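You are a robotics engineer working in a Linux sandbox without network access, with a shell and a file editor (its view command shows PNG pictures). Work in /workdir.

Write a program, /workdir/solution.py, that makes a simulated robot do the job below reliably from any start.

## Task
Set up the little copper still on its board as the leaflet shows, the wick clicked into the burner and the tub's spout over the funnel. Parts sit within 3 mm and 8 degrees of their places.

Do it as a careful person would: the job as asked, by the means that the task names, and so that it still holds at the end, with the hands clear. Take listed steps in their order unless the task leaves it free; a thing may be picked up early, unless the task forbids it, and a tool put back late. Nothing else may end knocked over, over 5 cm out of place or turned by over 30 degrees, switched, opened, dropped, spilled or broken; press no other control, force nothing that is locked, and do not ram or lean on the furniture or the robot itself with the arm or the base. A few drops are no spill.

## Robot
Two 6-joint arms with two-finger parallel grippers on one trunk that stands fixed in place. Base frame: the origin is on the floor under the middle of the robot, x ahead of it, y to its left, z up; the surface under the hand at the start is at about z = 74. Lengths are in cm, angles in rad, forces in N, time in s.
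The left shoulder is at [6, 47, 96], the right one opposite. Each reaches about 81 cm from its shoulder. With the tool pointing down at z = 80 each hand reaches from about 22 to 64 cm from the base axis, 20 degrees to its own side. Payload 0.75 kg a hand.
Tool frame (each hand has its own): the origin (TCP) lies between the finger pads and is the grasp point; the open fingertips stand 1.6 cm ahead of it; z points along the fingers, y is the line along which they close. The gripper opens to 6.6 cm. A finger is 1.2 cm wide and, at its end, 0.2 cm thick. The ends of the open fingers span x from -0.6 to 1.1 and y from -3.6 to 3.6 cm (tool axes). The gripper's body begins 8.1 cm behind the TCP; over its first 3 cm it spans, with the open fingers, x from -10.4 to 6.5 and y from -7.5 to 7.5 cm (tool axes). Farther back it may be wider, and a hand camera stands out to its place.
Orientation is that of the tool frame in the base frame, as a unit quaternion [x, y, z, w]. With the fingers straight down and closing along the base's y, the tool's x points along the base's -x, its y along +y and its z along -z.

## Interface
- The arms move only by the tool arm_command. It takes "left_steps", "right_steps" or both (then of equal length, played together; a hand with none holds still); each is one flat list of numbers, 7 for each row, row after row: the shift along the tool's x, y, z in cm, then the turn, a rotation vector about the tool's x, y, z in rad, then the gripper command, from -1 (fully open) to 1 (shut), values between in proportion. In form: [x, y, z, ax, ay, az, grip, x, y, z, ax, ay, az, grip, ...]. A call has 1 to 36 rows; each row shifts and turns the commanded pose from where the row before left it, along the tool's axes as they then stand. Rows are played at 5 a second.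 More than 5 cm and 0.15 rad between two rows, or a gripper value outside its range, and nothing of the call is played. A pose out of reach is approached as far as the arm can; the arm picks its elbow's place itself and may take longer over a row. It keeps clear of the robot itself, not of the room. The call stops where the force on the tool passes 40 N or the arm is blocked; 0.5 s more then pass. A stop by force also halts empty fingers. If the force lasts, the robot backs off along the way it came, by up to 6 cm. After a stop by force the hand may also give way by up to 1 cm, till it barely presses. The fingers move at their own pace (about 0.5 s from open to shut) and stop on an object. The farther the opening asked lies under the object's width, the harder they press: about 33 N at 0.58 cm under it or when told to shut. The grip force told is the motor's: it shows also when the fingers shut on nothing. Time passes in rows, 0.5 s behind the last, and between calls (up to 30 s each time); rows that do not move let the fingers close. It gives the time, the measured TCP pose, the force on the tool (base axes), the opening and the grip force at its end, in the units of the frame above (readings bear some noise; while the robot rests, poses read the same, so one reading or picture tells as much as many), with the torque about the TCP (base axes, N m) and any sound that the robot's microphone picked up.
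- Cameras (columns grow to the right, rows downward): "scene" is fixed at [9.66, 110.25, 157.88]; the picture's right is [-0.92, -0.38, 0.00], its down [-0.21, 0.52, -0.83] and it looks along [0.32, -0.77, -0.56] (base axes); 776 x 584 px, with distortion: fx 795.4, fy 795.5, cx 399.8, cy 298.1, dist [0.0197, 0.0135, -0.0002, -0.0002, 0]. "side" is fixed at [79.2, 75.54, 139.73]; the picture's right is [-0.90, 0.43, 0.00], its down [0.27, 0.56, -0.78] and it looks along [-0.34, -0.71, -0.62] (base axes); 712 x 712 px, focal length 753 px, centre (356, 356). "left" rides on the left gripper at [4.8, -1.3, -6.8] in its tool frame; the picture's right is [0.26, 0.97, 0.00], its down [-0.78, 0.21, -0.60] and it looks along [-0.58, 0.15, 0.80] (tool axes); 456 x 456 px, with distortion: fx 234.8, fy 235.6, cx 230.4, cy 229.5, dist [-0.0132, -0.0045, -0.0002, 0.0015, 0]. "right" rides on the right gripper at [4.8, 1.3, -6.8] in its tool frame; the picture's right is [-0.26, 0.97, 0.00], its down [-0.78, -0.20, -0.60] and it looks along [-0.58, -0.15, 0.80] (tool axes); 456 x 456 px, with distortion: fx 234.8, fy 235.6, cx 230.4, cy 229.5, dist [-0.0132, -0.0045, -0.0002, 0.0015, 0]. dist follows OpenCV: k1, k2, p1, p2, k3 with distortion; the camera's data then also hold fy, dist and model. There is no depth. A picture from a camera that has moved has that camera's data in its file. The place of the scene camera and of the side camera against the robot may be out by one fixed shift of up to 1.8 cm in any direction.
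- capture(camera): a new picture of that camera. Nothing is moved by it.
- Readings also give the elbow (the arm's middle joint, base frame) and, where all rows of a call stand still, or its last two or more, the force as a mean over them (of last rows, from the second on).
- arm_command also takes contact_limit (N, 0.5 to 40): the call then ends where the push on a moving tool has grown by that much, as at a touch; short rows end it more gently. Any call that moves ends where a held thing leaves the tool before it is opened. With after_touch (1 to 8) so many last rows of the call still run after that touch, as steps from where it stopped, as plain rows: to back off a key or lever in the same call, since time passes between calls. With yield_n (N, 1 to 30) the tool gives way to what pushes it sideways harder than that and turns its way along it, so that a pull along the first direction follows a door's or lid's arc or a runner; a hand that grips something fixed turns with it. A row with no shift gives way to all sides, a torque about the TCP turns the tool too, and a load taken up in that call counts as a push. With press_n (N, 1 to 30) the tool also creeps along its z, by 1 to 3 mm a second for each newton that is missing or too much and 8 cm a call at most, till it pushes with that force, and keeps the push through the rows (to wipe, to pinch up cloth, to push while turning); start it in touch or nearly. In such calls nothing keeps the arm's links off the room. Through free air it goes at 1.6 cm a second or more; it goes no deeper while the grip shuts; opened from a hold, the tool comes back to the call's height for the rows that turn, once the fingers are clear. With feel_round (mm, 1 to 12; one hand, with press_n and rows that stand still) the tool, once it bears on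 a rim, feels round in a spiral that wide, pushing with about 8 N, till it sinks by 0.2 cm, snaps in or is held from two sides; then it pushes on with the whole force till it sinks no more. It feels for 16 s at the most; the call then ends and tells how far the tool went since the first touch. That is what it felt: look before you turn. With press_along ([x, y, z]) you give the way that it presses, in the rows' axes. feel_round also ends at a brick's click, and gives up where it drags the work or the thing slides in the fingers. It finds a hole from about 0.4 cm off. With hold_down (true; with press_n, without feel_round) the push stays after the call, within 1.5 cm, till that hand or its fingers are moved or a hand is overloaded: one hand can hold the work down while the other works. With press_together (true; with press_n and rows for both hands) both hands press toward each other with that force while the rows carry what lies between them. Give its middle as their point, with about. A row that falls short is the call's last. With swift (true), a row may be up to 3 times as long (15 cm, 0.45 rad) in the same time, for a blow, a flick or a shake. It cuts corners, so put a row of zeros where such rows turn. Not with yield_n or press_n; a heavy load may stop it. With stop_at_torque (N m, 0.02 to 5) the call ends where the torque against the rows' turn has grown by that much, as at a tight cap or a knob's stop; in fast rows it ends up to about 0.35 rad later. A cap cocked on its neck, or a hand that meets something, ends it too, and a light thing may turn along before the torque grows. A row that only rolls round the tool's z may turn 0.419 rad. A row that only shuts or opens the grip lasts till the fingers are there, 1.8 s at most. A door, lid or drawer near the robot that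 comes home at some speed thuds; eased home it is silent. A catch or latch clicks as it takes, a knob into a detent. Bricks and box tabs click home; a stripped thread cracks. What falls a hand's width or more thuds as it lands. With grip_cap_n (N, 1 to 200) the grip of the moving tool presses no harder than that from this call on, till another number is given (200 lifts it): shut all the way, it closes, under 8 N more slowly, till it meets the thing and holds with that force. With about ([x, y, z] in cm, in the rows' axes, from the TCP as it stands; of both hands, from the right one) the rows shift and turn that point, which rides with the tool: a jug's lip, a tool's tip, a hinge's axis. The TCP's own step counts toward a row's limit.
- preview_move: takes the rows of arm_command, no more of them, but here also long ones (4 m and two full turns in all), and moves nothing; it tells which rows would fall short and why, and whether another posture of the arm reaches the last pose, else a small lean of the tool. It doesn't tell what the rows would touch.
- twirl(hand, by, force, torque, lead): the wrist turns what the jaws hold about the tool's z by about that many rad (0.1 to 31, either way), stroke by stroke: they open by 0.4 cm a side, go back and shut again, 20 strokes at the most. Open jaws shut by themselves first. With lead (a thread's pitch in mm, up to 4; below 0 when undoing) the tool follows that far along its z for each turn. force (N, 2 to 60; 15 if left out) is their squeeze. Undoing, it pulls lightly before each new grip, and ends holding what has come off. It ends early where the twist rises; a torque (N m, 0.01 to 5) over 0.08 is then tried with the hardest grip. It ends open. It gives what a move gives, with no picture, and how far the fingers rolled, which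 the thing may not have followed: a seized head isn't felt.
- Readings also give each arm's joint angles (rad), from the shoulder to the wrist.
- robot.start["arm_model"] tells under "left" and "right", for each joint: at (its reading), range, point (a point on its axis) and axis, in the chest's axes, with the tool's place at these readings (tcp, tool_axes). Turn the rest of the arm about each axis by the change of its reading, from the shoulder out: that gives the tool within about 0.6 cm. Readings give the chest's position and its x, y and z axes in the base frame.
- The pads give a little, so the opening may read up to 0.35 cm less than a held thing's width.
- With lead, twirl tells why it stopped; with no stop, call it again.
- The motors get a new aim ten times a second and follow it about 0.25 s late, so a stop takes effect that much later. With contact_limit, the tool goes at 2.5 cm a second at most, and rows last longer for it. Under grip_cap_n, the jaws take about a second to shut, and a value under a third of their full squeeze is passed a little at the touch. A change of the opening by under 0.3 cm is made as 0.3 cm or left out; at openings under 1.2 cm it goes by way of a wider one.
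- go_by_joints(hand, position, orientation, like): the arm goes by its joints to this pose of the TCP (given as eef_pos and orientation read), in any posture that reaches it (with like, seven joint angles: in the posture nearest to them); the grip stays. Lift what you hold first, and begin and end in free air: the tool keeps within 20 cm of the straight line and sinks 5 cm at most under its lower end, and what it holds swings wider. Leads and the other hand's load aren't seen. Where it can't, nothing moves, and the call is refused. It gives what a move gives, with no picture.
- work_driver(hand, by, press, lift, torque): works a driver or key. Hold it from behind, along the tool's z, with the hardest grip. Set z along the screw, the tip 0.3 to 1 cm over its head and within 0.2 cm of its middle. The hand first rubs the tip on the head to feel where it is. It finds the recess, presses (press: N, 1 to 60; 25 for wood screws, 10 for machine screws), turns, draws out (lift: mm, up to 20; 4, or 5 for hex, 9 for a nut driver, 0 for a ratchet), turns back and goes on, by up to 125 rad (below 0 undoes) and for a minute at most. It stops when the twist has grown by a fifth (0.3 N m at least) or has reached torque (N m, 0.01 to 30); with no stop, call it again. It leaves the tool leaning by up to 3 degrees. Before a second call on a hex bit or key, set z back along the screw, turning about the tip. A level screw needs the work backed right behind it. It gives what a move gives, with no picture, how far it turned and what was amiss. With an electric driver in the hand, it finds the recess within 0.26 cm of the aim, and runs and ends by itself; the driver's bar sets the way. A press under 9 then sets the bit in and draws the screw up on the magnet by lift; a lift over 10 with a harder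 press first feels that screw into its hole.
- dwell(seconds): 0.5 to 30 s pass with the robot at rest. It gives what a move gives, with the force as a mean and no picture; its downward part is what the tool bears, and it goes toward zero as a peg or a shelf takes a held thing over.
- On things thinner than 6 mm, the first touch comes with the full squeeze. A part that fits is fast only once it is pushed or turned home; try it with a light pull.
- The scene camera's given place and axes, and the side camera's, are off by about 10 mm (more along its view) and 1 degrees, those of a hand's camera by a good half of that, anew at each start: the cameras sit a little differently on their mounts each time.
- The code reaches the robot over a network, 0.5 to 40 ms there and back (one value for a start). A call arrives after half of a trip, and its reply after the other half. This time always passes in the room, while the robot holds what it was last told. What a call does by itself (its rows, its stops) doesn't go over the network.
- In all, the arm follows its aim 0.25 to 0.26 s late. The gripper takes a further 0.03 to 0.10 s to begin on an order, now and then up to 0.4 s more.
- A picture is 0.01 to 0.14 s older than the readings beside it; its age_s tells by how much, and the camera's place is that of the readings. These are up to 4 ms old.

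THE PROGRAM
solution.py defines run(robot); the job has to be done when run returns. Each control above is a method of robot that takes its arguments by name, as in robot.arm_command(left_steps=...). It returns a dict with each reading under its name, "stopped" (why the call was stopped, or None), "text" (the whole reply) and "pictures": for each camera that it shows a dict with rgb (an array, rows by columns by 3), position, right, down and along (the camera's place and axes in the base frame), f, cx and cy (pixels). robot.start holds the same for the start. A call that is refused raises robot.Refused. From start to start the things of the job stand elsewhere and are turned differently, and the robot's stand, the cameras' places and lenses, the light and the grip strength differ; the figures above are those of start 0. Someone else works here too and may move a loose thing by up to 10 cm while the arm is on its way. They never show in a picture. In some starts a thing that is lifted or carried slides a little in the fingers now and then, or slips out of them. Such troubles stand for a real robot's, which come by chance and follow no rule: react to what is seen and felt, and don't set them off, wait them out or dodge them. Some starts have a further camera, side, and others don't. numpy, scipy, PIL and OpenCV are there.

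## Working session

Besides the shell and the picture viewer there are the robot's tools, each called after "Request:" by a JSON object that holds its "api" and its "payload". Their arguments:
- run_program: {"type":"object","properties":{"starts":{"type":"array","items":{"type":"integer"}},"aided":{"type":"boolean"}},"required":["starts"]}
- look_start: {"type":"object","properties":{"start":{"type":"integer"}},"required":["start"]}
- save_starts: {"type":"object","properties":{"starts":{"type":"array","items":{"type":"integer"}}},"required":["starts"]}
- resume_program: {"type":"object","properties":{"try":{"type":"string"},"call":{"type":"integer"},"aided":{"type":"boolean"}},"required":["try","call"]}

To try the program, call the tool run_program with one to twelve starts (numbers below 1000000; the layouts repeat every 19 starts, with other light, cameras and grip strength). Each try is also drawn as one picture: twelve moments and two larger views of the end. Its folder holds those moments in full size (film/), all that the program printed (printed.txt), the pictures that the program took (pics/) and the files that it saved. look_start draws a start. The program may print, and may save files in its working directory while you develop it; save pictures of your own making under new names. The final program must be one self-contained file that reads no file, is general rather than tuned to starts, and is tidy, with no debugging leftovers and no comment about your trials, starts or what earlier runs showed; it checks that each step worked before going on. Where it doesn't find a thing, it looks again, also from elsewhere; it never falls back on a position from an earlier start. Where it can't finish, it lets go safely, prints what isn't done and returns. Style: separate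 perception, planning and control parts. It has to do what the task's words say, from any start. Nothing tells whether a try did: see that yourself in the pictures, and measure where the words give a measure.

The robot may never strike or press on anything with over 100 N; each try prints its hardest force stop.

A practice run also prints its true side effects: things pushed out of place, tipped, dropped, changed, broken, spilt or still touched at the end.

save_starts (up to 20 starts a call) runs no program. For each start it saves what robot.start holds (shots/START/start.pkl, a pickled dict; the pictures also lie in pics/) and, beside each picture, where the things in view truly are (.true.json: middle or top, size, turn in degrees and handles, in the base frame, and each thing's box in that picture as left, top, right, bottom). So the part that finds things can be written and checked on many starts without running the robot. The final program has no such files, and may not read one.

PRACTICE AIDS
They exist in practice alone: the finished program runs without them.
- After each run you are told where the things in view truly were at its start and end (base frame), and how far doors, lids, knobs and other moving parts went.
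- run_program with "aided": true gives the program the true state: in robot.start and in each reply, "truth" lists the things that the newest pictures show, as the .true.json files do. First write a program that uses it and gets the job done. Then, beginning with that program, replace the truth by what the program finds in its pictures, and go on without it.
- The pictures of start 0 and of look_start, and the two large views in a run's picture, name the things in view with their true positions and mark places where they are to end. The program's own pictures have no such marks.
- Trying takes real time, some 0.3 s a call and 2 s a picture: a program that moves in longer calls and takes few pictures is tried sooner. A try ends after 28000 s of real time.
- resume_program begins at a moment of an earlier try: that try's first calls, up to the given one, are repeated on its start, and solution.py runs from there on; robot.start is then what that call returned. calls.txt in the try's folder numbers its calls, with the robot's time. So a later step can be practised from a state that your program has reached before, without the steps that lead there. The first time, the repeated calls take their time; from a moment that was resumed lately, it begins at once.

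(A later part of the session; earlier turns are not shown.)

```bash
cd /workdir && cat src/l_skills.py src/m_job.py
```

```text
# =====================================================================================
# Control: taking a part, setting it down and pressing the wick home
# =====================================================================================


class Handler:
    SETTLED = (0.07, 0.07, 0.02, 0.004, 0.004, 0.03)
    ON_TABLE = (0.3, 0.3, 0.02, 0.004, 0.004, 0.05)
    HIGH = 0.25
    RETRIES = [(0, 0, 0), (0, 0, 0), (0.1, 0, 0), (-0.1, 0, 0), (0, 0.1, 0), (0, -0.1, 0)]

    def __init__(self, rig):
        self.rig, self.belief, self.holds = rig, rig.belief, {}

    def inch(self, side, step, tip=(0, 0, 0), tolerance=0.045):
        with self.rig.moving(side) as arm:
            arm.inch(step, tip, tolerance)

    def slide(self, side, shift):
        with self.rig.moving(side) as arm:
            arm.slide(shift)

    def lift(self, side, height):
        self.rig.glide(side, shifted(self.belief.pose(side), height * UP), 0.12)

    def set_opening(self, side, opening, force=200.0):
        with self.rig.moving(side) as arm:
            arm.set_opening(opening, force)
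        self.belief.loosen((side, "slack"), Belief.SLACK)

    def confirm(self, sides, name, must_show=True):
        """Looks whether a thing, or what it rests on, is where it is believed to be."""
        scores = self.rig.look(sides, [name, self.belief.root(name)])
        shown = [scores[link] for link in self.belief.chain(name) if link in scores]
        if max(shown, default=not must_show) < SURE:
            self.rig.doubted.add(self.belief.root(name))
            raise Trouble(f"the {name} is not where it was believed to be")

    def grasp(self, name, column):
        rig, belief, side, hold = self.rig, self.belief, column.side, column.hold
        planned = belief.pose(name)

        def grip():
            return nudged(planned, misplacement(name, belief.pose(name), planned)) @ inverse(planned) @ column.tool

        rig.travel(side, column.postures(belief), hold.approach_opening)
        for height in ((column.rise + HOVER) / 2, HOVER):
            self.confirm([side], name, must_show=False)
            if np.linalg.norm(belief.pose(name)[:3, 3] - planned[:3, 3]) > 1.5:
                raise Trouble(f"the {name} has moved")
            rig.glide(side, shifted(grip(), height * UP))
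        self.confirm([side], name)
        for attempt in range(3):
            step = difference(shifted(grip(), (1.2 - 0.2 * attempt) * UP), belief.pose(side))
            if attempt == 0 or np.linalg.norm(step[:2]) > 0.1:
                self.inch(side, step * np.repeat([1, attempt == 0], 3), tolerance=0.08)
                self.confirm([side], name)
        for _ in range(3):
            height = belief.pose(side)[2, 3] - grip()[2, 3]
            if height > 0.08:
                self.slide(side, -height * UP)
                rig.look([side], [name])
        self.set_opening(side, 0, hold.force)
        if not -0.45 < rig.arms[side].width - hold.width < 0.3:
            self.set_opening(side, hold.approach_opening)
            rig.doubted.add(name)
            raise Trouble(f"the fingers did not close on the {name} as they should")

    def pick(self, name, column):
        self.grasp(name, column)
        self.holds[column.side] = column.hold
        self.belief.hand_over(name, column.side)
        jolt(self.belief, name, 0.1)
        self.lift(column.side, HOVER)
        self.check_hold(name, [column.side], 0.1)
        self.rig.rise(column.side, column.rise - HOVER)

    def press_wick(self):
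        """Holds the wick by its top and pushes it down, harder and harder, until it clicks."""
        rig, column = self.rig, plan_press(self.belief)
        side, arm, sides = column.side, self.rig.arms[column.side], [column.side]
        if rig.take_view(other_side(side), self.belief.pose("wick")[:3, 3] + UP, ["wick", "burner"],
                         busy=column.postures(self.belief), across=column.tool[:3, 2] - column.tool[:3, 0]):
            sides.insert(0, other_side(side))
        self.grasp("wick", column)
        pushed, clicked = 0.0, False
        while not clicked and pushed < 7 and np.linalg.norm(arm.reply[side + "_contact_force"]) < 33:
            self.slide(side, -0.5 * UP)
            pushed, clicked = pushed + 0.5, "click" in arm.reply["text"]
            log('push',pushed,arm.reply[side+'_contact_force'],arm.reply[side+'_eef_pos'],arm.reply[side+'_orientation'],G['truth'].get('wick',np.eye(4))[:3,3])
            if clicked: log(arm.reply['text'],list(arm.reply))
        self.slide(side, pushed * UP)
        jolt(self.belief, "wick", 0.3)
        self.set_opening(side, WICK_BY_ITS_TOP.release_opening)
        self.lift(side, HOVER)
        self.confirm(sides, "wick")
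        rig.rise(side)
        self.settle("wick", SEATS["wick"])
        if not clicked:
            raise Trouble("the wick has not clicked")

    def check_hold(self, name, sides, size):
        """Measures how a part lies in the hand, where it may have slid by about size."""
        belief, side = self.belief, self.belief.parent[name]
        hold = self.holds[side]
        jolt(belief, name, size)
        seen = self.rig.look(sides, [name]).get(name, 0) >= SURE
        pads = apply(inverse(belief.value[name]), grid([0.19], (-hold.width / 2, hold.width / 2), [1.3]))
        between = np.min([solid.distance(apply(inverse(solid.place), pads)) for solid in SHAPES[name]], 0).max() < 0.4
        if not (seen and between and self.rig.arms[side].width > hold.width - 0.6):
            raise Trouble(f"the {name} has slipped")

    def recover(self, side):
        """Lifts a hand clear after a trouble; a part that it no longer holds properly is given up as lost."""
        rig, belief, name = self.rig, self.belief, self.rig.held(side)
        if name:
            try:
                self.check_hold(name, [side], 0.25)
            except Trouble:
                if rig.arms[side].width > max(self.holds[side].width - 0.6, 0.3):
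                    self.lower_by_touch(name)
                belief.add_thing(name, pose((*belief.pose(name)[:2, 3], TABLE)), np.ones(6))
                rig.doubted.add(name)
        if not rig.held(side) and rig.arms[side].grip == 1:
            self.set_opening(side, rig.arms[side].width + 1.2)
        rig.rise(side)

    def lower_by_touch(self, name):
        """Brings a part that cannot be seen properly down onto a free place."""
        side = self.belief.parent[name]
        column = plan_drop(self.belief, name, self.holds[side], plan_refuge(self.belief, name, self.holds[side]))
        self.rig.travel(side, column.postures(self.belief))
        self.rig.glide(side, shifted(column.tool, 3 * UP))
        with suppress(Trouble), self.rig.moving(side) as arm:
            arm.slide(-3.3 * UP, contact_limit=8)

    def place(self, name, seat):
        rig, belief, side = self.rig, self.belief, self.belief.parent[name]
        column = plan_drop(belief, name, self.holds[side], seat)
        postures, sides = column.postures(belief), [side]
        rig.travel(side, postures)
        mouth = seat_pose(belief, seat)[:3, 3] + seat.depth * UP
        if seat.base and rig.take_view(other_side(side), mouth, [name, seat.base], busy=postures,
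                                       across=column.tool[:3, 2] - column.tool[:3, 0]):
            sides.insert(0, other_side(side))
        if seat.base:
            self.confirm(sides, seat.base)
        self.check_hold(name, sides, 0.1)
        for bias in self.RETRIES:
            if self.insert(name, seat, sides, np.array(bias)):
                return self.release(name, seat, sides, column.rise)
        raise Trouble(f"the {name} does not go into its place")

    def lacking(self, name, seat, goal):
        """The shift that would bring a held part to an offset from its seat."""
        return seat_error(self.belief, name, seat)[:3] + goal

    def steer(self, name, seat, sides, goal, turn=False):
        """Brings a held part to an offset from its seat, through free air, and looks."""
        belief, side = self.belief, self.belief.parent[name]
        step = seat_error(belief, name, seat) + np.r_[goal, 0, 0, 0]
        step[3:] *= turn and np.linalg.norm(step[3:]) > (0.008 if name == "pipe" else 0.015)
        tool = nudged(belief.pose(name), step) @ inverse(belief.value[name])
        if goal[2] > seat.depth + 2:
            self.rig.glide(side, tool)
        else:
            move = difference(tool, belief.pose(side)) * np.repeat([1, step[3:].any()], 3)
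            self.inch(side, move, belief.value[name][:3, 3], 0.1 if turn else 0.045)
        jolt(belief, name, 0.02)
        self.rig.look(sides, [name])

    def lower(self, name, seat, sides, goal):
        """Lowers a held part toward an offset from its seat, where it may touch, and looks."""
        belief, side = self.belief, self.belief.parent[name]
        shift = self.lacking(name, seat, goal)
        self.slide(side, shift * (1, 1, 1) if np.linalg.norm(shift[:2]) > 0.12 else shift * UP)
        jolt(belief, name, 0.06)
        belief.loosen((side, "slack"), 0.5 * Belief.SLACK)
        for support in belief.chain(seat.base):
            jolt(belief, support, 0.02)
        self.rig.look(sides, [name])

    def insert(self, name, seat, sides, bias):
        """Lines a part up over its seat and lowers it; tells whether it went in."""
        self.steer(name, seat, sides, bias + (seat.depth + HOVER) * UP, turn=True)
        self.steer(name, seat, sides, bias + (seat.depth + 1.3) * UP, turn=True)
        for gap in (0.6, 0.5, 0.4, 0.35, 0.3):
            self.steer(name, seat, sides, bias + (seat.depth + gap) * UP)
            if np.linalg.norm(self.lacking(name, seat, bias)[:2]) < (0.06 if seat.base else 0.3):
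                break
        if seat.base is None:
            return self.touch_down(name, seat, sides)
        end = seat.early or -0.15
        for height in [*np.arange(seat.depth - 0.5, end + 0.4, -1.5), end]:
            for _ in range(2):
                self.lower(name, seat, sides, bias + height * UP)
                if -self.lacking(name, seat, 0)[2] < max(height, 0) + self.HIGH:
                    break
            else:
                return False
        return True

    def touch_down(self, name, seat, sides):
        """Lowers a part onto the table until it sinks no more."""
        self.lower(name, seat, sides, -0.15 * UP)
        for _ in range(5):
            height = -self.lacking(name, seat, 0)[2]
            self.lower(name, seat, sides, (height - 0.35) * UP)
            if height + self.lacking(name, seat, 0)[2] < 0.12:
                return height < 0.8
        return False

    def release(self, name, seat, sides, rise):
        belief, side = self.belief, self.belief.parent[name]
        belief.hand_over(name, seat.base)
        self.set_opening(side, self.holds[side].release_opening)
        jolt(belief, name, 0.1)
        self.rig.look(sides, [name])
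        self.lift(side, HOVER)
        jolt(belief, name, 0.05)
        self.confirm(sides, name)
        self.rig.rise(side, rise - HOVER)
        self.settle(name, seat)

    def settle(self, name, seat):
        """Checks that a part sits on its seat, and tells the belief that it rests there."""
        belief, error = self.belief, seat_error(self.belief, name, seat) * (0, 0, not seat.early, 1, 1, 0)
        if not (sits_on(belief, name, seat) if seat.base else np.linalg.norm(error * (1, 1, 1, 3, 3, 3)) < 0.8):
            belief.hand_over(name, None)
            raise Trouble(f"the {name} does not sit in its place")
        belief.add_thing(name, nudged(belief.pose(name), error), self.SETTLED if seat.base else self.ON_TABLE, seat.base)

# =====================================================================================
# The job
# =====================================================================================

SEARCH_ORDER = [(name,) for name in ("board", "holder", "leaflet", "boiler", "tub", "trivet", "pillar", "coil", "helmet",
                                     "burner", "flask")] + [ALIKE, ("wick",)]


class Job:
    MOST_STEPS, MOST_TROUBLES = 80, 16

    def __init__(self, robot):
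        self.rig = Rig(robot)
        self.belief, self.handler = self.rig.belief, Handler(self.rig)
        self.todo, self.stocked = list(SEATS), False

    def take_stock(self):
        """Finds everything from above; the wick is so small that it gets a closer look afterwards."""
        self.belief.add_thing("holder", pose())
        self.belief.add_thing("pipe", IN_HOLDER["pipe"], (0.08, 0.08, 0.05, 0.015, 0.01, 0.01), "holder")
        pictures = self.rig.survey(Survey())
        for names in SEARCH_ORDER:
            self.rig.doubted.update(self.rig.search(pictures, names))
        self.rig.doubted.add("wick")
        self.stocked = True

    def step(self):
        """Does the next thing that is due, whatever has happened before."""
        rig, belief, handler, name = self.rig, self.belief, self.handler, self.todo[0]
        for side in SIDES:
            handler.recover(side)
        lost = [other for other in ("board", "holder", "leaflet", *self.todo)
                if other in rig.doubted and belief.parent.get(other) is None]
        for other in lost:
            rig.find_again(other)
        for side in SIDES:
            if rig.held(side):
                return self.put_down(side, on_its_seat=bool(lost) and rig.held(side) == name)
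        if sits_on(belief, name, SEATS[name]):
            handler.settle(name, SEATS[name])
            if name == "wick":
                handler.press_wick()
            self.todo.remove(name)
        else:
            move = plan_move(belief, self.todo)
            handler.pick(move.name, move.column)
            handler.place(move.name, move.seat)

    def put_down(self, side, on_its_seat=False):
        name = self.rig.held(side)
        self.handler.place(name, SEATS[name] if on_its_seat else plan_refuge(self.belief, name, self.handler.holds[side]))

    def run(self):
        troubles = 0
        for _ in range(self.MOST_STEPS):
            if not self.todo or troubles > self.MOST_TROUBLES:
                break
            try:
                self.step() if self.stocked else self.take_stock()
            except Trouble as trouble:
                troubles += 1
                print("Trying again:", trouble)
        for side in SIDES:
            self.rig.park(side)
```

```bash
cd /workdir && cat src/a_geometry.py src/b_shapes.py src/c_parts.py
```

```text
from contextlib import contextmanager, suppress
from copy import copy
from dataclasses import dataclass, replace
from functools import cache, cached_property
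from itertools import combinations, product, takewhile

import cv2
import numpy as np
from scipy.sparse.csgraph import dijkstra
from scipy.spatial import ConvexHull, cKDTree
from scipy.spatial.transform import Rotation


class Trouble(Exception):
    """A step did not work."""


class NoWay(Trouble):
    """There is no free route."""


# =====================================================================================
# Geometry (cm, rad; a pose is a 4 x 4 matrix, a twist is [shift, turn] about the origin)
# =====================================================================================

UP = np.array([0.0, 0.0, 1.0])
DEG = np.pi / 180


def unit(v):
    v = np.asarray(v, float)
    return v / (np.linalg.norm(v, axis=-1, keepdims=True) + 1e-12)


def wrap(angle):
    return (angle + np.pi) % (2 * np.pi) - np.pi


def rot_about(axis, angle):
    """Turns about x, y or z (axis 0, 1 or 2), one for each angle."""
    i, j = (axis + 1) % 3, (axis + 2) % 3
    result = np.zeros(np.shape(angle) + (3, 3))
    result[..., axis, axis] = 1
    result[..., i, i] = result[..., j, j] = np.cos(angle)
    result[..., j, i] = np.sin(angle)
    result[..., i, j] = -result[..., j, i]
    return result


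def rot_y(angle):
    return rot_about(1, angle)


def rot_z(angle):
    return rot_about(2, angle)


def skew(v):
    return np.array([[0, -v[2], v[1]], [v[2], 0, -v[0]], [-v[1], v[0], 0]])


def rot_exp(v):
    return Rotation.from_rotvec(v).as_matrix()


def rot_log(rotation):
    return Rotation.from_matrix(rotation).as_rotvec()


def rot_onto(axis, start=UP):
    """The shortest turn that takes the direction start to the direction axis."""
    axis, start = unit(axis), unit(start)
    cross = np.cross(start, axis)
    if np.linalg.norm(cross) < 1e-9:
        return np.eye(3) if axis @ start > 0 else rot_y(np.pi)
    return rot_exp(unit(cross) * np.arctan2(np.linalg.norm(cross), axis @ start))


def pose(position=(0, 0, 0), rotation=np.eye(3)):
    result = np.zeros(np.broadcast_shapes(np.shape(position)[:-1], np.shape(rotation)[:-2]) + (4, 4))
    result[..., :3, :3], result[..., :3, 3], result[..., 3, 3] = rotation, position, 1
    return result


def inverse(a):
    return np.linalg.inv(a)


def apply(a, points):
    """Points given in frame a, as seen from outside; many poses give many sets of points."""
    return np.asarray(points, float) @ np.swapaxes(a[..., :3, :3], -1, -2) + (a[:3, 3] if a.ndim == 2 else a[..., None, :3, 3])


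def shifted(a, shift):
    return pose(a[..., :3, 3] + shift, a[..., :3, :3])


def nudged(a, step):
    """The pose a, shifted by step[:3] and turned about its own origin by step[3:]."""
    return pose(a[..., :3, 3] + step[..., :3], rot_exp(step[..., 3:]) @ a[..., :3, :3])


def difference(a, b):
    """The step that nudges pose b to pose a."""
    return np.r_[a[:3, 3] - b[:3, 3], rot_log(a[:3, :3] @ b[:3, :3].T)]


def adjoint(origin, axes=None):
    """Maps a step about origin, given in these axes, to a twist."""
    axes = np.eye(3) if axes is None else axes
    result = np.zeros((6, 6))
    result[:3, :3] = result[3:, 3:] = axes
    result[:3, 3:] = skew(origin) @ axes
    return result


def upright(place):
    return place[2, 2] > 0.97


def heading(v):
    return np.arctan2(v[..., 1], v[..., 0])


def angle_between(a, b):
    return np.arccos(np.clip((unit(a) * unit(b)).sum(-1), -1, 1))


def grid(*axes):
    return np.stack(np.meshgrid(*axes, indexing="ij"), -1).reshape(-1, len(axes))


def thinned(points, spacing):
    """Some of the points, no two of them nearer than spacing (one number, or one for each point)."""
    near = cKDTree(points).query_ball_point(points, spacing)
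    keep = np.ones(len(points), bool)
    for index, others in enumerate(near):
        if keep[index]:
            keep[[other for other in others if other > index]] = False
    return points[keep]

# =====================================================================================
# Solids: each lists its edges as seen from a point, is hit by rays and tells distances
# =====================================================================================


class Lathe:
    """An outline of (radius, height) points, counter-clockwise, turned round its z axis."""

    def __init__(self, outline, paint, place=None, rims=True, flanks=True):
        self.outline = np.array(outline, float)
        self.paint, self.rims, self.flanks = paint, rims, flanks
        self.place = pose() if place is None else place
        self.start = self.outline
        self.run = np.roll(self.outline, -1, axis=0) - self.outline
        self.normal = unit(self.run[:, ::-1] * [1, -1])
        self.solid = self.start[:, 0] + np.abs(self.run[:, 0]) > 1e-6
        low, high = self.outline[:, 1].min(), self.outline[:, 1].max()
        self.middle = np.array([0, 0, (low + high) / 2])
        self.reach = np.hypot(self.outline[:, 0].max(), (high - low) / 2)

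    def edges(self, eye, spacing):
        """Points, tangents, outward directions and whether each is on a contour."""
        found = []
        before = np.roll(self.normal, 1, axis=0)
        for (r, z), n0, n1 in zip(self.outline, before, self.normal):
            if r < 1e-6 or not self.rims:
                continue
            count = int(np.clip(2 * np.pi * r / spacing, 12, 160))
            angle = (np.arange(count) + 0.37) * 2 * np.pi / count
            out = np.c_[np.cos(angle), np.sin(angle), np.zeros(count)]
            points = r * out + z * UP
            view = unit(eye - points)
            face0, face1 = ((view * (n[0] * out + n[1] * UP)).sum(1) > 0 for n in (n0, n1))
            contour = (face0 != face1) & (n0[0] * n1[1] - n0[1] * n1[0] > 0)
            keep = contour | (face0 & face1 & (n0 @ n1 < 0.8))
            mean = unit(n0 + n1)
            found.append([a[keep] for a in (points, np.cross(UP, out), mean[0] * out + mean[1] * UP, contour)])
        for (r, z), run, n in zip(self.start[self.solid], self.run[self.solid], self.normal[self.solid]):
            length = np.linalg.norm(run)
            if n[0] < 0.05 or length < 0.4 * spacing or not self.flanks:
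                continue
            cosine = (r - n[1] * (eye[2] - z) / n[0]) / (np.hypot(eye[0], eye[1]) + 1e-9)
            if abs(cosine) >= 1:
                continue
            count = int(np.ceil(length / spacing))
            along = ((np.arange(count) + 0.5) / count)[:, None]
            for side in (-1, 1):
                out = rot_z(heading(eye) + side * np.arccos(cosine))[:, 0]
                line = run[0] * out + run[1] * UP
                ones = np.ones((count, 1))
                found.append([r * out + z * UP + along * line, ones * line / length,
                              ones * (n[0] * out + n[1] * UP), np.ones(count, bool)])
        return found

    def hit(self, eye, rays):
        """How far each ray goes before it meets the solid."""
        (r0, z0), (dr, dz) = self.start[self.solid].T, self.run[self.solid].T
        flat = np.abs(dz) < 1e-6
        slope = dr / np.where(flat, 1, dz)
        base, grow = r0 + slope * (eye[2] - z0), slope * rays[:, 2:]
        across, toward = (rays[:, :2] ** 2).sum(1)[:, None], (rays[:, :2] @ eye[:2])[:, None]
        a, b, c = across - grow ** 2, toward - base * grow, eye[:2] @ eye[:2] - base ** 2
        with np.errstate(invalid="ignore", divide="ignore"):
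            root = np.sqrt(b * b - a * c)
            best = np.full(len(rays), np.inf)
            for t in ((-b - root) / a, (-b + root) / a):
                part = (eye[2] + t * rays[:, 2:] - z0) / dz
                best = np.minimum(best, np.where((part >= 0) & (part <= 1) & (t > 0) & ~flat, t, np.inf).min(1))
            if flat.any():
                t = (z0[flat] - eye[2]) / rays[:, 2:]
                part = (np.sqrt(eye[:2] @ eye[:2] + 2 * t * toward + t * t * across) - r0[flat]) / dr[flat]
                best = np.minimum(best, np.where((part >= 0) & (part <= 1) & (t > 0), t, np.inf).min(1))
        return best

    def distance(self, points):
        """From each point to the surface; below zero inside."""
        offset = np.c_[np.hypot(points[:, 0], points[:, 1]), points[:, 2]][:, None] - self.start[self.solid]
        run = self.run[self.solid]
        along = np.clip((offset * run).sum(-1) / (run * run).sum(-1), 0, 1)
        level = offset[..., 1] / np.where(np.abs(run[:, 1]) < 1e-9, 1e-9, run[:, 1])
        inside = ((level >= 0) & (level < 1) & (level * run[:, 0] > offset[..., 0])).sum(1) % 2
        return np.linalg.norm(offset - along[..., None] * run, axis=-1).min(1) * (1 - 2 * inside)

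    def skin(self, spacing):
        """Points all over the surface."""
        points = []
        for start, run in zip(self.start[self.solid], self.run[self.solid]):
            for r, z in np.linspace(start, start + run, int(np.linalg.norm(run) / spacing) + 1, endpoint=False):
                angle = np.linspace(0, 2 * np.pi, int(2 * np.pi * r / spacing) + 1, endpoint=False) + 7 * z
                points.append(r * rot_z(angle)[..., 0] + z * UP)
        return np.vstack(points)


class Convex:
    """The convex hull of some corners; lines lists the edges that may be matched in pictures."""

    def __init__(self, corners, paint, lines=(), place=None):
        self.corners, self.paint = np.array(corners, float), paint
        self.lines = np.array(lines, float).reshape(-1, 2, 3)
        self.place = pose() if place is None else place
        self.planes = np.unique(ConvexHull(self.corners).equations.round(6), axis=0)
        self.middle = (self.corners.min(0) + self.corners.max(0)) / 2
        self.reach = np.linalg.norm(self.corners - self.middle, axis=1).max()

    def edges(self, eye, spacing):
        found = []
        for a, b in self.lines:
            count = int(np.clip(np.linalg.norm(b - a) / spacing, 2, 70))
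            faces = self.planes[np.argsort(-(self.planes @ np.r_[(a + b) / 2, 1]))[:2]]
            facing = faces @ np.r_[eye, 1] > 0
            ones = np.ones((count, 1))
            found.append([a + (np.arange(count)[:, None] + 0.5) / count * (b - a), ones * unit(b - a),
                          ones * unit(faces[:, :3].sum(0)), np.full(count, facing[0] != facing[1])])
        return found

    def hit(self, eye, rays):
        rate = rays @ self.planes[:, :3].T
        rate = np.where(np.abs(rate) < 1e-9, 1e-9, rate)
        t = -(self.planes @ np.r_[eye, 1]) / rate
        enter, leave = np.where(rate < 0, t, 0).max(1), np.where(rate > 0, t, np.inf).min(1)
        return np.where(enter < leave, enter, np.inf)

    def distance(self, points):
        return (points @ self.planes[:, :3].T + self.planes[:, 3]).max(1)

    def skin(self, spacing):
        points = [self.corners]
        for a, b, c in self.corners[ConvexHull(self.corners).simplices]:
            shares = grid(*[np.linspace(0, 1, int(np.linalg.norm(end - a) / spacing) + 2) for end in (b, c)])
            points.append(a + shares[shares.sum(1) < 1 + 1e-9] @ [b - a, c - a])
        return np.vstack(points)


def block(low, high, paint, place=None):
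    corners = np.array([[x, y, z] for x in (low[0], high[0]) for y in (low[1], high[1]) for z in (low[2], high[2])])
    lines = [(a, b) for i, a in enumerate(corners) for b in corners[:i] if (a != b).sum() == 1]
    return Convex(corners, paint, lines, place)


def ring(inner, outer, low, high, paint, x=0.0):
    return Lathe([(inner, low), (outer, low), (outer, high), (inner, high)], paint, pose((x, 0, 0)))


def tube(path, radius, paint):
    """A round tube along a path of (x, z) points."""
    path = np.array([(x, 0, z) for x, z in path], float)
    return [Lathe([(0, 0), (radius, 0), (radius, length), (0, length)], paint, pose(a, rot_onto(b - a)), rims=False)
            for a, b, length in zip(path, path[1:], np.linalg.norm(np.diff(path, axis=0), axis=1))]


def cast(solids, eye, rays):
    """For (solid, pose) pairs and unit rays: the range of the first hit, and which pair it is on."""
    depth, which = np.full(len(rays), np.inf), np.full(len(rays), -1)
    for index, (solid, place) in enumerate(solids):
        to_middle = apply(place, solid.middle) - eye
        near = np.flatnonzero(to_middle @ to_middle - np.maximum(rays @ to_middle, 0) ** 2 < solid.reach ** 2)
        if len(near):
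            t = solid.hit((eye - place[:3, 3]) @ place[:3, :3], rays[near] @ place[:3, :3])
            first = t < depth[near]
            depth[near[first]], which[near[first]] = t[first], index
    return depth, which


def skin_of(shape, spacing):
    return thinned(np.vstack([apply(solid.place, solid.skin(spacing / 2)) for solid in shape]), spacing)


def placed(shape, place):
    shape = [copy(solid) for solid in shape]
    for solid in shape:
        solid.place = place @ solid.place
    return shape

# =====================================================================================
# The kit: shapes (origin under the middle, z up), how each part is held, and where it goes
# =====================================================================================

TABLE = 74.0
TABLE_SPAN = np.array([(29.0, -52.0), (88.0, 62.0)])

# Clusters of redness, blueness and brightness against the table: three means, then three spreads.
PAINTS = {
    "table": [(0.01, 0.0, -0.03, 0.03, 0.02, 0.12), (0.04, 0.01, -0.2, 0.04, 0.03, 0.25)],
    "brass": [(0.49, -0.58, -0.7, 0.12, 0.15, 0.3), (0.39, -0.42, 0.06, 0.04, 0.08, 0.23)],
    "copper": [(0.55, -0.2, -0.11, 0.11, 0.09, 0.41), (0.71, -0.28, -0.19, 0.05, 0.05, 0.21),
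               (0.87, -0.4, -0.82, 0.24, 0.11, 0.27)],
    "glass": [(0.02, 0.33, -0.48, 0.09, 0.13, 0.26)],
    "iron": [(0.16, 0.09, -0.73, 0.04, 0.04, 0.31)],
    "oak": [(0.4, -0.17, 0.11, 0.04, 0.04, 0.23)],
    "walnut": [(0.47, -0.02, -0.2, 0.04, 0.04, 0.16)],
    "steel": [(0.18, 0.13, 0.3, 0.04, 0.04, 0.25)],
    "white": [(0.18, 0.16, 0.75, 0.04, 0.04, 0.17)],
    "paper": [(0.31, 0.06, 0.2, 0.09, 0.05, 0.32), (0.17, 0.16, 0.77, 0.03, 0.04, 0.17)],
    "robot": [(0.19, 0.16, -0.62, 0.03, 0.03, 0.35)],
}

SHAPES = {
    "board": [block((-14.96, -6.47, 0.31), (14.96, 6.47, 1.28), "walnut"),
              ring(4.6, 4.83, 1.4, 2.1, "brass", -8), ring(2.52, 2.75, 1.4, 2.1, "brass", -8),
              ring(2.2, 2.43, 1.4, 2.1, "brass", 11.5),
              Lathe([(0, 1.4), (0.78, 1.4), (0.78, 2.74), (0.6, 3.02), (0, 3.02)], "brass", pose((4, 0, 0)))],
    "holder": [block((-17.35, -2.6, 0), (17.35, 2.6, 0.7), "oak"),
               ring(0.62, 1.21, 0.7, 5.08, "oak", -2.95), ring(0.62, 1.21, 0.7, 2.17, "oak", 9.05),
               ring(0.38, 1.21, 0.7, 2.94, "oak", -8.95),
               ring(0.64, 1.21, 0.7, 2.12, "oak", -14.8), ring(0.64, 1.21, 0.7, 2.12, "oak", 14.8)],
    "leaflet": [block((-21, 0, 0), (21, 0.5, 29.7), "paper", pose((0, 0, 0.2), rot_about(0, -27 * DEG))),
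                Convex(grid((-21, 21), (-3, -0.7), (-0.1, 0)), "table")],
    "burner": [Lathe([(0, 0), (2.32, 0), (2.32, 2.16), (1.92, 2.57), (0.75, 2.57), (0.68, 2.46), (0.68, 1.47), (0, 1.47)],
                     "brass")],
    "wick": [Lathe([(0, 0), (0.58, 0), (0.58, 0.83), (1, 0.83), (1, 1.76), (0, 1.76)], "steel"),
             Lathe([(0, 1.76), (0.29, 1.76), (0.29, 2.6), (0, 2.6)], "steel")],
    "trivet": [ring(4.02, 4.42, 0, 1.16, "iron"), ring(4.02, 4.42, 5.0, 6.09, "iron")]
    + [block((4.09, -0.78, 1.16), (4.33, 0.78, 5.0), "iron", pose(rotation=rot_z(turn * DEG)))
       for turn in (45, 135, 225, 315)],
    "boiler": [Lathe([(0, 0), (3.88, 0), (3.88, 0.55), (4.66, 0.55), (5.42, 2.47), (5.28, 4.79), (4.06, 6.53),
                      (2.66, 7.31), (2.66, 8.83), (2.41, 8.83), (2.41, 7.16), (2.07, 7.16), (2.07, 6.74), (4, 5),
                      (4, 1), (0, 1)], "copper")],
    "sieve": [Lathe([(0, 0), (2.24, 0), (2.24, 0.12), (0.29, 0.12), (0.29, 1.91), (0.77, 1.91), (0.77, 2.88),
                     (0.61, 3.06), (0, 3.06)], "steel")],
    "helmet": [Lathe([(0, 0), (2.12, 0), (2.12, 0.87), (2.71, 0.87), (2.92, 2.89), (2.05, 4.45), (0.95, 5.32), (0, 5.32)],
                     "copper"),
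               Lathe([(0.62, 5.32), (0.94, 5.32), (0.94, 6.62), (0.77, 6.62), (0.62, 6.45)], "brass")],
    "flask": [Lathe([(0, 0), (2, 0), (2, 3.58), (0.98, 4.41), (0.98, 5.6), (0.7, 5.6), (0.7, 4.41), (0, 4.41)],
                    "glass")],
    "funnel": [Lathe([(0, 0), (0.56, 0), (0.56, 1.02), (1.07, 1.02), (1.07, 1.35), (1.9, 2.15), (1.9, 3.05),
                      (1.67, 3.05), (1.67, 2.05), (0, 1.02)], "steel")],
    "pillar": [Lathe([(0, 0), (2.41, 0), (2.41, 1.3), (1.69, 1.7), (1.69, 6.5), (2.6, 7.21), (2.6, 7.8),
                      (1.4, 7.8), (1.4, 8.29), (1.2, 8.52), (0, 8.52)], "oak")],
    "tub": [Lathe([(0, 0), (3.57, 0), (3.57, 7.83), (3.35, 7.83), (3.35, 1.08), (0, 1.08)], "copper")]
    + tube([(3.5, 2.07), (7.1, 1.65), (7.5, 1.36), (7.5, 0.62)], 0.3, "brass"),
    "coil": [Lathe([(0, 0), (3.2, 0), (3.2, 0.26), (0, 0.26)], "copper"),
             Lathe([(2.1, 0.26), (2.89, 0.26), (2.89, 5.7), (2.1, 5.7)], "copper", rims=False),
             Lathe([(0, 6.59), (0.95, 6.59), (0.95, 8.37), (0.75, 8.37), (0.62, 8.21), (0.62, 7), (0, 7)], "brass")],
    "pipe": tube([(-6, 4.45), (-6, 6.08), (-5.87, 6.68), (-5.14, 6.97), (5.24, 5.57), (5.96, 4.76), (6, 3.81),
                  (6, 1.53)], 0.52, "copper")
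    + [Lathe([(0, 6.54), (0.69, 6.54), (0.69, 9.07), (0.49, 9.07), (0.49, 7.4), (0, 7.4)], "brass", pose((-2.4, 0, 0)))]
    + [Lathe([(0, 0), (0.5, 0), (0.5, 1.22), (0.94, 1.22), (0.94, 1.55), (0, 1.55)], "brass", pose(foot))
       for foot in ((-6, 0, 2.9), (6, 0, 0))],
    "thermometer": [Lathe([(0, 0), (0.27, 0), (0.27, 2.36), (1.86, 2.36), (1.86, 3.16), (1.76, 3.38), (0, 3.38)], "steel"),
                    Lathe([(0, 3.38), (1.6, 3.38), (1.6, 3.4), (0, 3.4)], "white", rims=False, flanks=False)],
}


@dataclass(frozen=True)
class Hold:
    """The fingers close on a band of this radius; their tips stay above height tip and reach past the contact.

    skews lists the angles at which they may close across the band, and lean is the hand's best slant.
    """
    radius: float
    tip: float
    reach: float
    wall: float = 0.0
    x: float = 0.0
    force: float = 200.0
    lean: float = 0.4
    skews: tuple = (0,)

    @property
    def width(self):
        return self.wall or 2 * self.radius

    @property
    def approach_opening(self):
        return min(OPEN, self.width + (1.4 if self.wall else 2.0))

    @property
    def release_opening(self):
        return min(OPEN, self.width + 1.2)


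@dataclass(frozen=True, eq=False)
class Seat:
    """A part ends at this pose on its base (None is the table), after sliding in by depth.

    It is let go at the height early over that pose.
    """
    base: str | None
    place: np.ndarray
    depth: float = 0.0
    early: float = 0.0


HOLDS = {
    "burner": Hold(2.3, 0.85, 0.55),
    "wick": Hold(1.0, 0.9, 0.35),
    "trivet": Hold(4.21, 4.9, 0.65, wall=0.38),
    "boiler": Hold(2.64, 7.4, 0.55),
    "sieve": Hold(0.74, 1.9, 0.5),
    "helmet": Hold(0.94, 5.45, 0.45),
    "flask": Hold(2.0, 2.1, 0.7, force=15.0),
    "funnel": Hold(1.9, 1.9, 0.5),
    "pillar": Hold(2.6, 6.7, 0.6),
    "tub": Hold(3.43, 6.5, 0.65, wall=0.29),
    "coil": Hold(0.92, 7.05, 0.55),
    "pipe": Hold(0.69, 7.6, 0.6, x=-2.4),
    "thermometer": Hold(1.9, 2.1, 0.5),
}
WICK_BY_ITS_TOP = Hold(0.29, 1.87, 0.4, lean=-0.5)
WICK_ANYHOW = Hold(1.15, 0.75, 0.35, skews=tuple(np.array([0, 25, -25, 50, -50, 70, -70, 90]) * DEG))

# In the leaflet's order.
SEATS = {
    "burner": Seat("board", pose((-8, 0, 1.4)), 0.6),
    "wick": Seat("burner", pose((0, 0, 1.77)), 0.83, early=0.35),
    "trivet": Seat("board", pose((-8, 0, 1.4)), 0.6),
    "boiler": Seat("trivet", pose((0, 0, 5.6)), 0.6),
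    "sieve": Seat("boiler", pose((0, 0, 7.3)), 1.5),
    "helmet": Seat("boiler", pose((0, 0, 8.0)), 0.8),
    "flask": Seat("board", pose((11.5, 0, 1.4)), 0.6),
    "funnel": Seat("flask", pose((0, 0, 4.6)), 1.0),
    "pillar": Seat("board", pose((4, 0, 1.4)), 1.6),
    "tub": Seat("pillar", pose((0, 0, 7.8)), 0.7),
    "coil": Seat("tub", pose((0, 0, 1.12)), 6.68),
    "pipe": Seat("coil", pose((-6, 0, 7.21)), 1.19),
    "thermometer": Seat("pipe", pose((-2.4, 0, 7.4)), 1.7),
}

# Parts whose turn about their upright axis matters, and parts that may wait in the holder.
KEYED = ("tub", "pipe")
IN_HOLDER = {"pipe": pose((3.05, 0, 0.95)), "thermometer": pose((-8.95, 0, 1.3))}
THERMOMETER_POST = Seat("holder", IN_HOLDER["thermometer"], 1.64)

# The pipe can also wait askew, its short leg in the holder's tall post and its long leg on the table.
PIPE_ASKEW = [Seat("holder", pose((-2.95, 0, 5.1), rot_z(turn * DEG) @ rot_y(4.6 * DEG)) @ pose((6, 0, -4.12)), 1.19)
              for turn in (*range(30, 160, 15), *range(-30, -160, -15))]

# =====================================================================================
# The robot: its hands' shapes and its arms' linkage
# =====================================================================================

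SIDES = ("left", "right")
OPEN = 6.6
PLATFORM = [block((-30, -70, 60), (20.5, 70, 83.5), "robot")]


def finger_shape(sign):
    """One finger in the tool frame, with the gripper shut."""
    corner = {name: np.multiply(point, (1, sign, 1)) for name, point in dict(
        front=(0.69, 0, 1.6), back=(-0.31, 0, 1.6), front_out=(0.7, 0.14, 1.6), back_out=(-0.31, 0.15, 1.6),
        knee=(1.74, 0.54, -3.75), knee_out=(1.75, 2.58, -3.79), heel=(-2.66, 0.64, -5.21),
        heel_out=(-2.66, 2.54, -5.21), window=(0.05, 0.19, -0.17), window_front=(0.91, 0.55, -4.26),
        window_back=(-1.76, 0.65, -5.51)).items()}
    lines = [("front", "back"), ("back", "heel"), ("front_out", "knee_out"), ("front", "knee"),
             ("window", "window_front"), ("window", "window_back")]
    root = [(x, sign * y, z) for y in (0.75, 2.9)
            for x, z in ((1.85, -3.85), (2.9, -5.1), (2.65, -8.2), (-2.05, -8.2), (-2.75, -6.2), (-2.66, -5.21))]
    blade = [point for name, point in corner.items() if not name.startswith("window")]
    return [Convex(blade, "robot", [(corner[a], corner[b]) for a, b in lines]), Convex(root, "robot")]


def palm_shape(camera_y):
    """The rail, the camera, the box on the far side and the motor."""
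    return [block((-2.6, -7.5, -11.3), (2.6, 7.5, -8.1), "robot"),
            block((2.6, camera_y - 1.3, -10.6), (6.5, camera_y + 1.3, -8.1), "robot"),
            block((-10.6, -2.6, -15), (-2.6, 2.6, -9.5), "robot"),
            block((-3, -3.5, -22), (3, 3.5, -11.3), "robot")]


FINGERS = {sign: finger_shape(sign) for sign in (1, -1)}
PALMS = {"left": palm_shape(-1.3), "right": palm_shape(1.3)}
LIMB = [Lathe([(0, -2), (4, -2), (4, 32), (0, 32)], "robot")]


def tool_axes(bearing, pitch):
    """Fingers pointing down, then swung up by pitch toward the bearing; they close along a level line."""
    return rot_z(bearing) @ rot_y(np.pi - np.asarray(pitch))


@dataclass(frozen=True)
class Linkage:
    """One arm: the pose of its shoulder, and what is to be added to its six joints' readings."""
    sign: int
    base: np.ndarray
    offsets: np.ndarray

    UPPER, BEND, FORE, HAND = np.hypot(30, 5.955), np.arctan2(5.955, 30), 30.0, 19.98
    LOW = np.array([-1.75, -1.815, 0.55, -3.054, 0.25, -3.054])
    HIGH = np.array([1.75, 1.221, 3.0, 3.054, 2.199, 3.054])

    @classmethod
    def nominal(cls, side):
        sign = -1 if side == "left" else 1
        return cls(sign, pose((6, -47 * sign, 96)), np.zeros(6))

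    def frames(self, joints):
        """For each row of joints: the six joints' frames, each after its own turn."""
        q = np.moveaxis(joints + self.offsets, -1, 0)
        waist = self.base @ pose(rotation=rot_z(self.sign * q[0]))
        upper = waist @ pose(rotation=rot_y(q[1] + self.BEND))
        fore = upper @ pose(self.UPPER * UP, rot_y(q[2] - self.BEND))
        roll = fore @ pose(self.FORE * UP, rot_z(self.sign * q[3]))
        bend = roll @ pose(rotation=rot_y(q[4]))
        return waist, upper, fore, roll, bend, bend @ pose(self.HAND * UP, rot_z(self.sign * q[5]))

    def tool(self, joints):
        return self.frames(joints)[-1]

    def twists(self, joints):
        """The tool's twist for a turn of each joint, as columns."""
        frames = np.array(self.frames(joints))
        axes = frames[np.arange(6), :3, [2, 1, 1, 2, 1, 2]] * np.array([self.sign, 1, 1] + [self.sign, 1, self.sign])[:, None]
        return np.c_[np.cross(frames[:, :3, 3], axes), axes].T

    def solve(self, tools):
        """The joints for these tool poses; the wrist always bends the same way."""
        local = inverse(self.base) @ tools
        wrist = local[..., :3, 3] - self.HAND * local[..., :3, 2]
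        bearing, level = heading(wrist), np.hypot(wrist[..., 0], wrist[..., 1])
        cosine = (level ** 2 + wrist[..., 2] ** 2 - self.UPPER ** 2 - self.FORE ** 2) / (2 * self.UPPER * self.FORE)
        elbow = np.arccos(np.clip(cosine, -1, 1))
        upper = np.arctan2(level, wrist[..., 2]) - np.arctan2(np.sin(elbow), self.UPPER / self.FORE + np.cos(elbow))
        rest = np.swapaxes(rot_z(bearing) @ rot_y(upper + elbow), -1, -2) @ local[..., :3, :3]
        joints = np.stack([self.sign * bearing, upper - self.BEND, elbow + self.BEND,
                           self.sign * heading(rest[..., 2]), np.arccos(np.clip(rest[..., 2, 2], -1, 1)),
                           self.sign * np.arctan2(rest[..., 2, 1], -rest[..., 2, 0])], -1)
        return wrap(joints - self.offsets)

    def room(self, joints):
        """How far the joints stay from their limits; elbow and wrist are also kept from stretching out."""
        return np.minimum(joints - self.LOW, self.HIGH - joints).min(-1)
```

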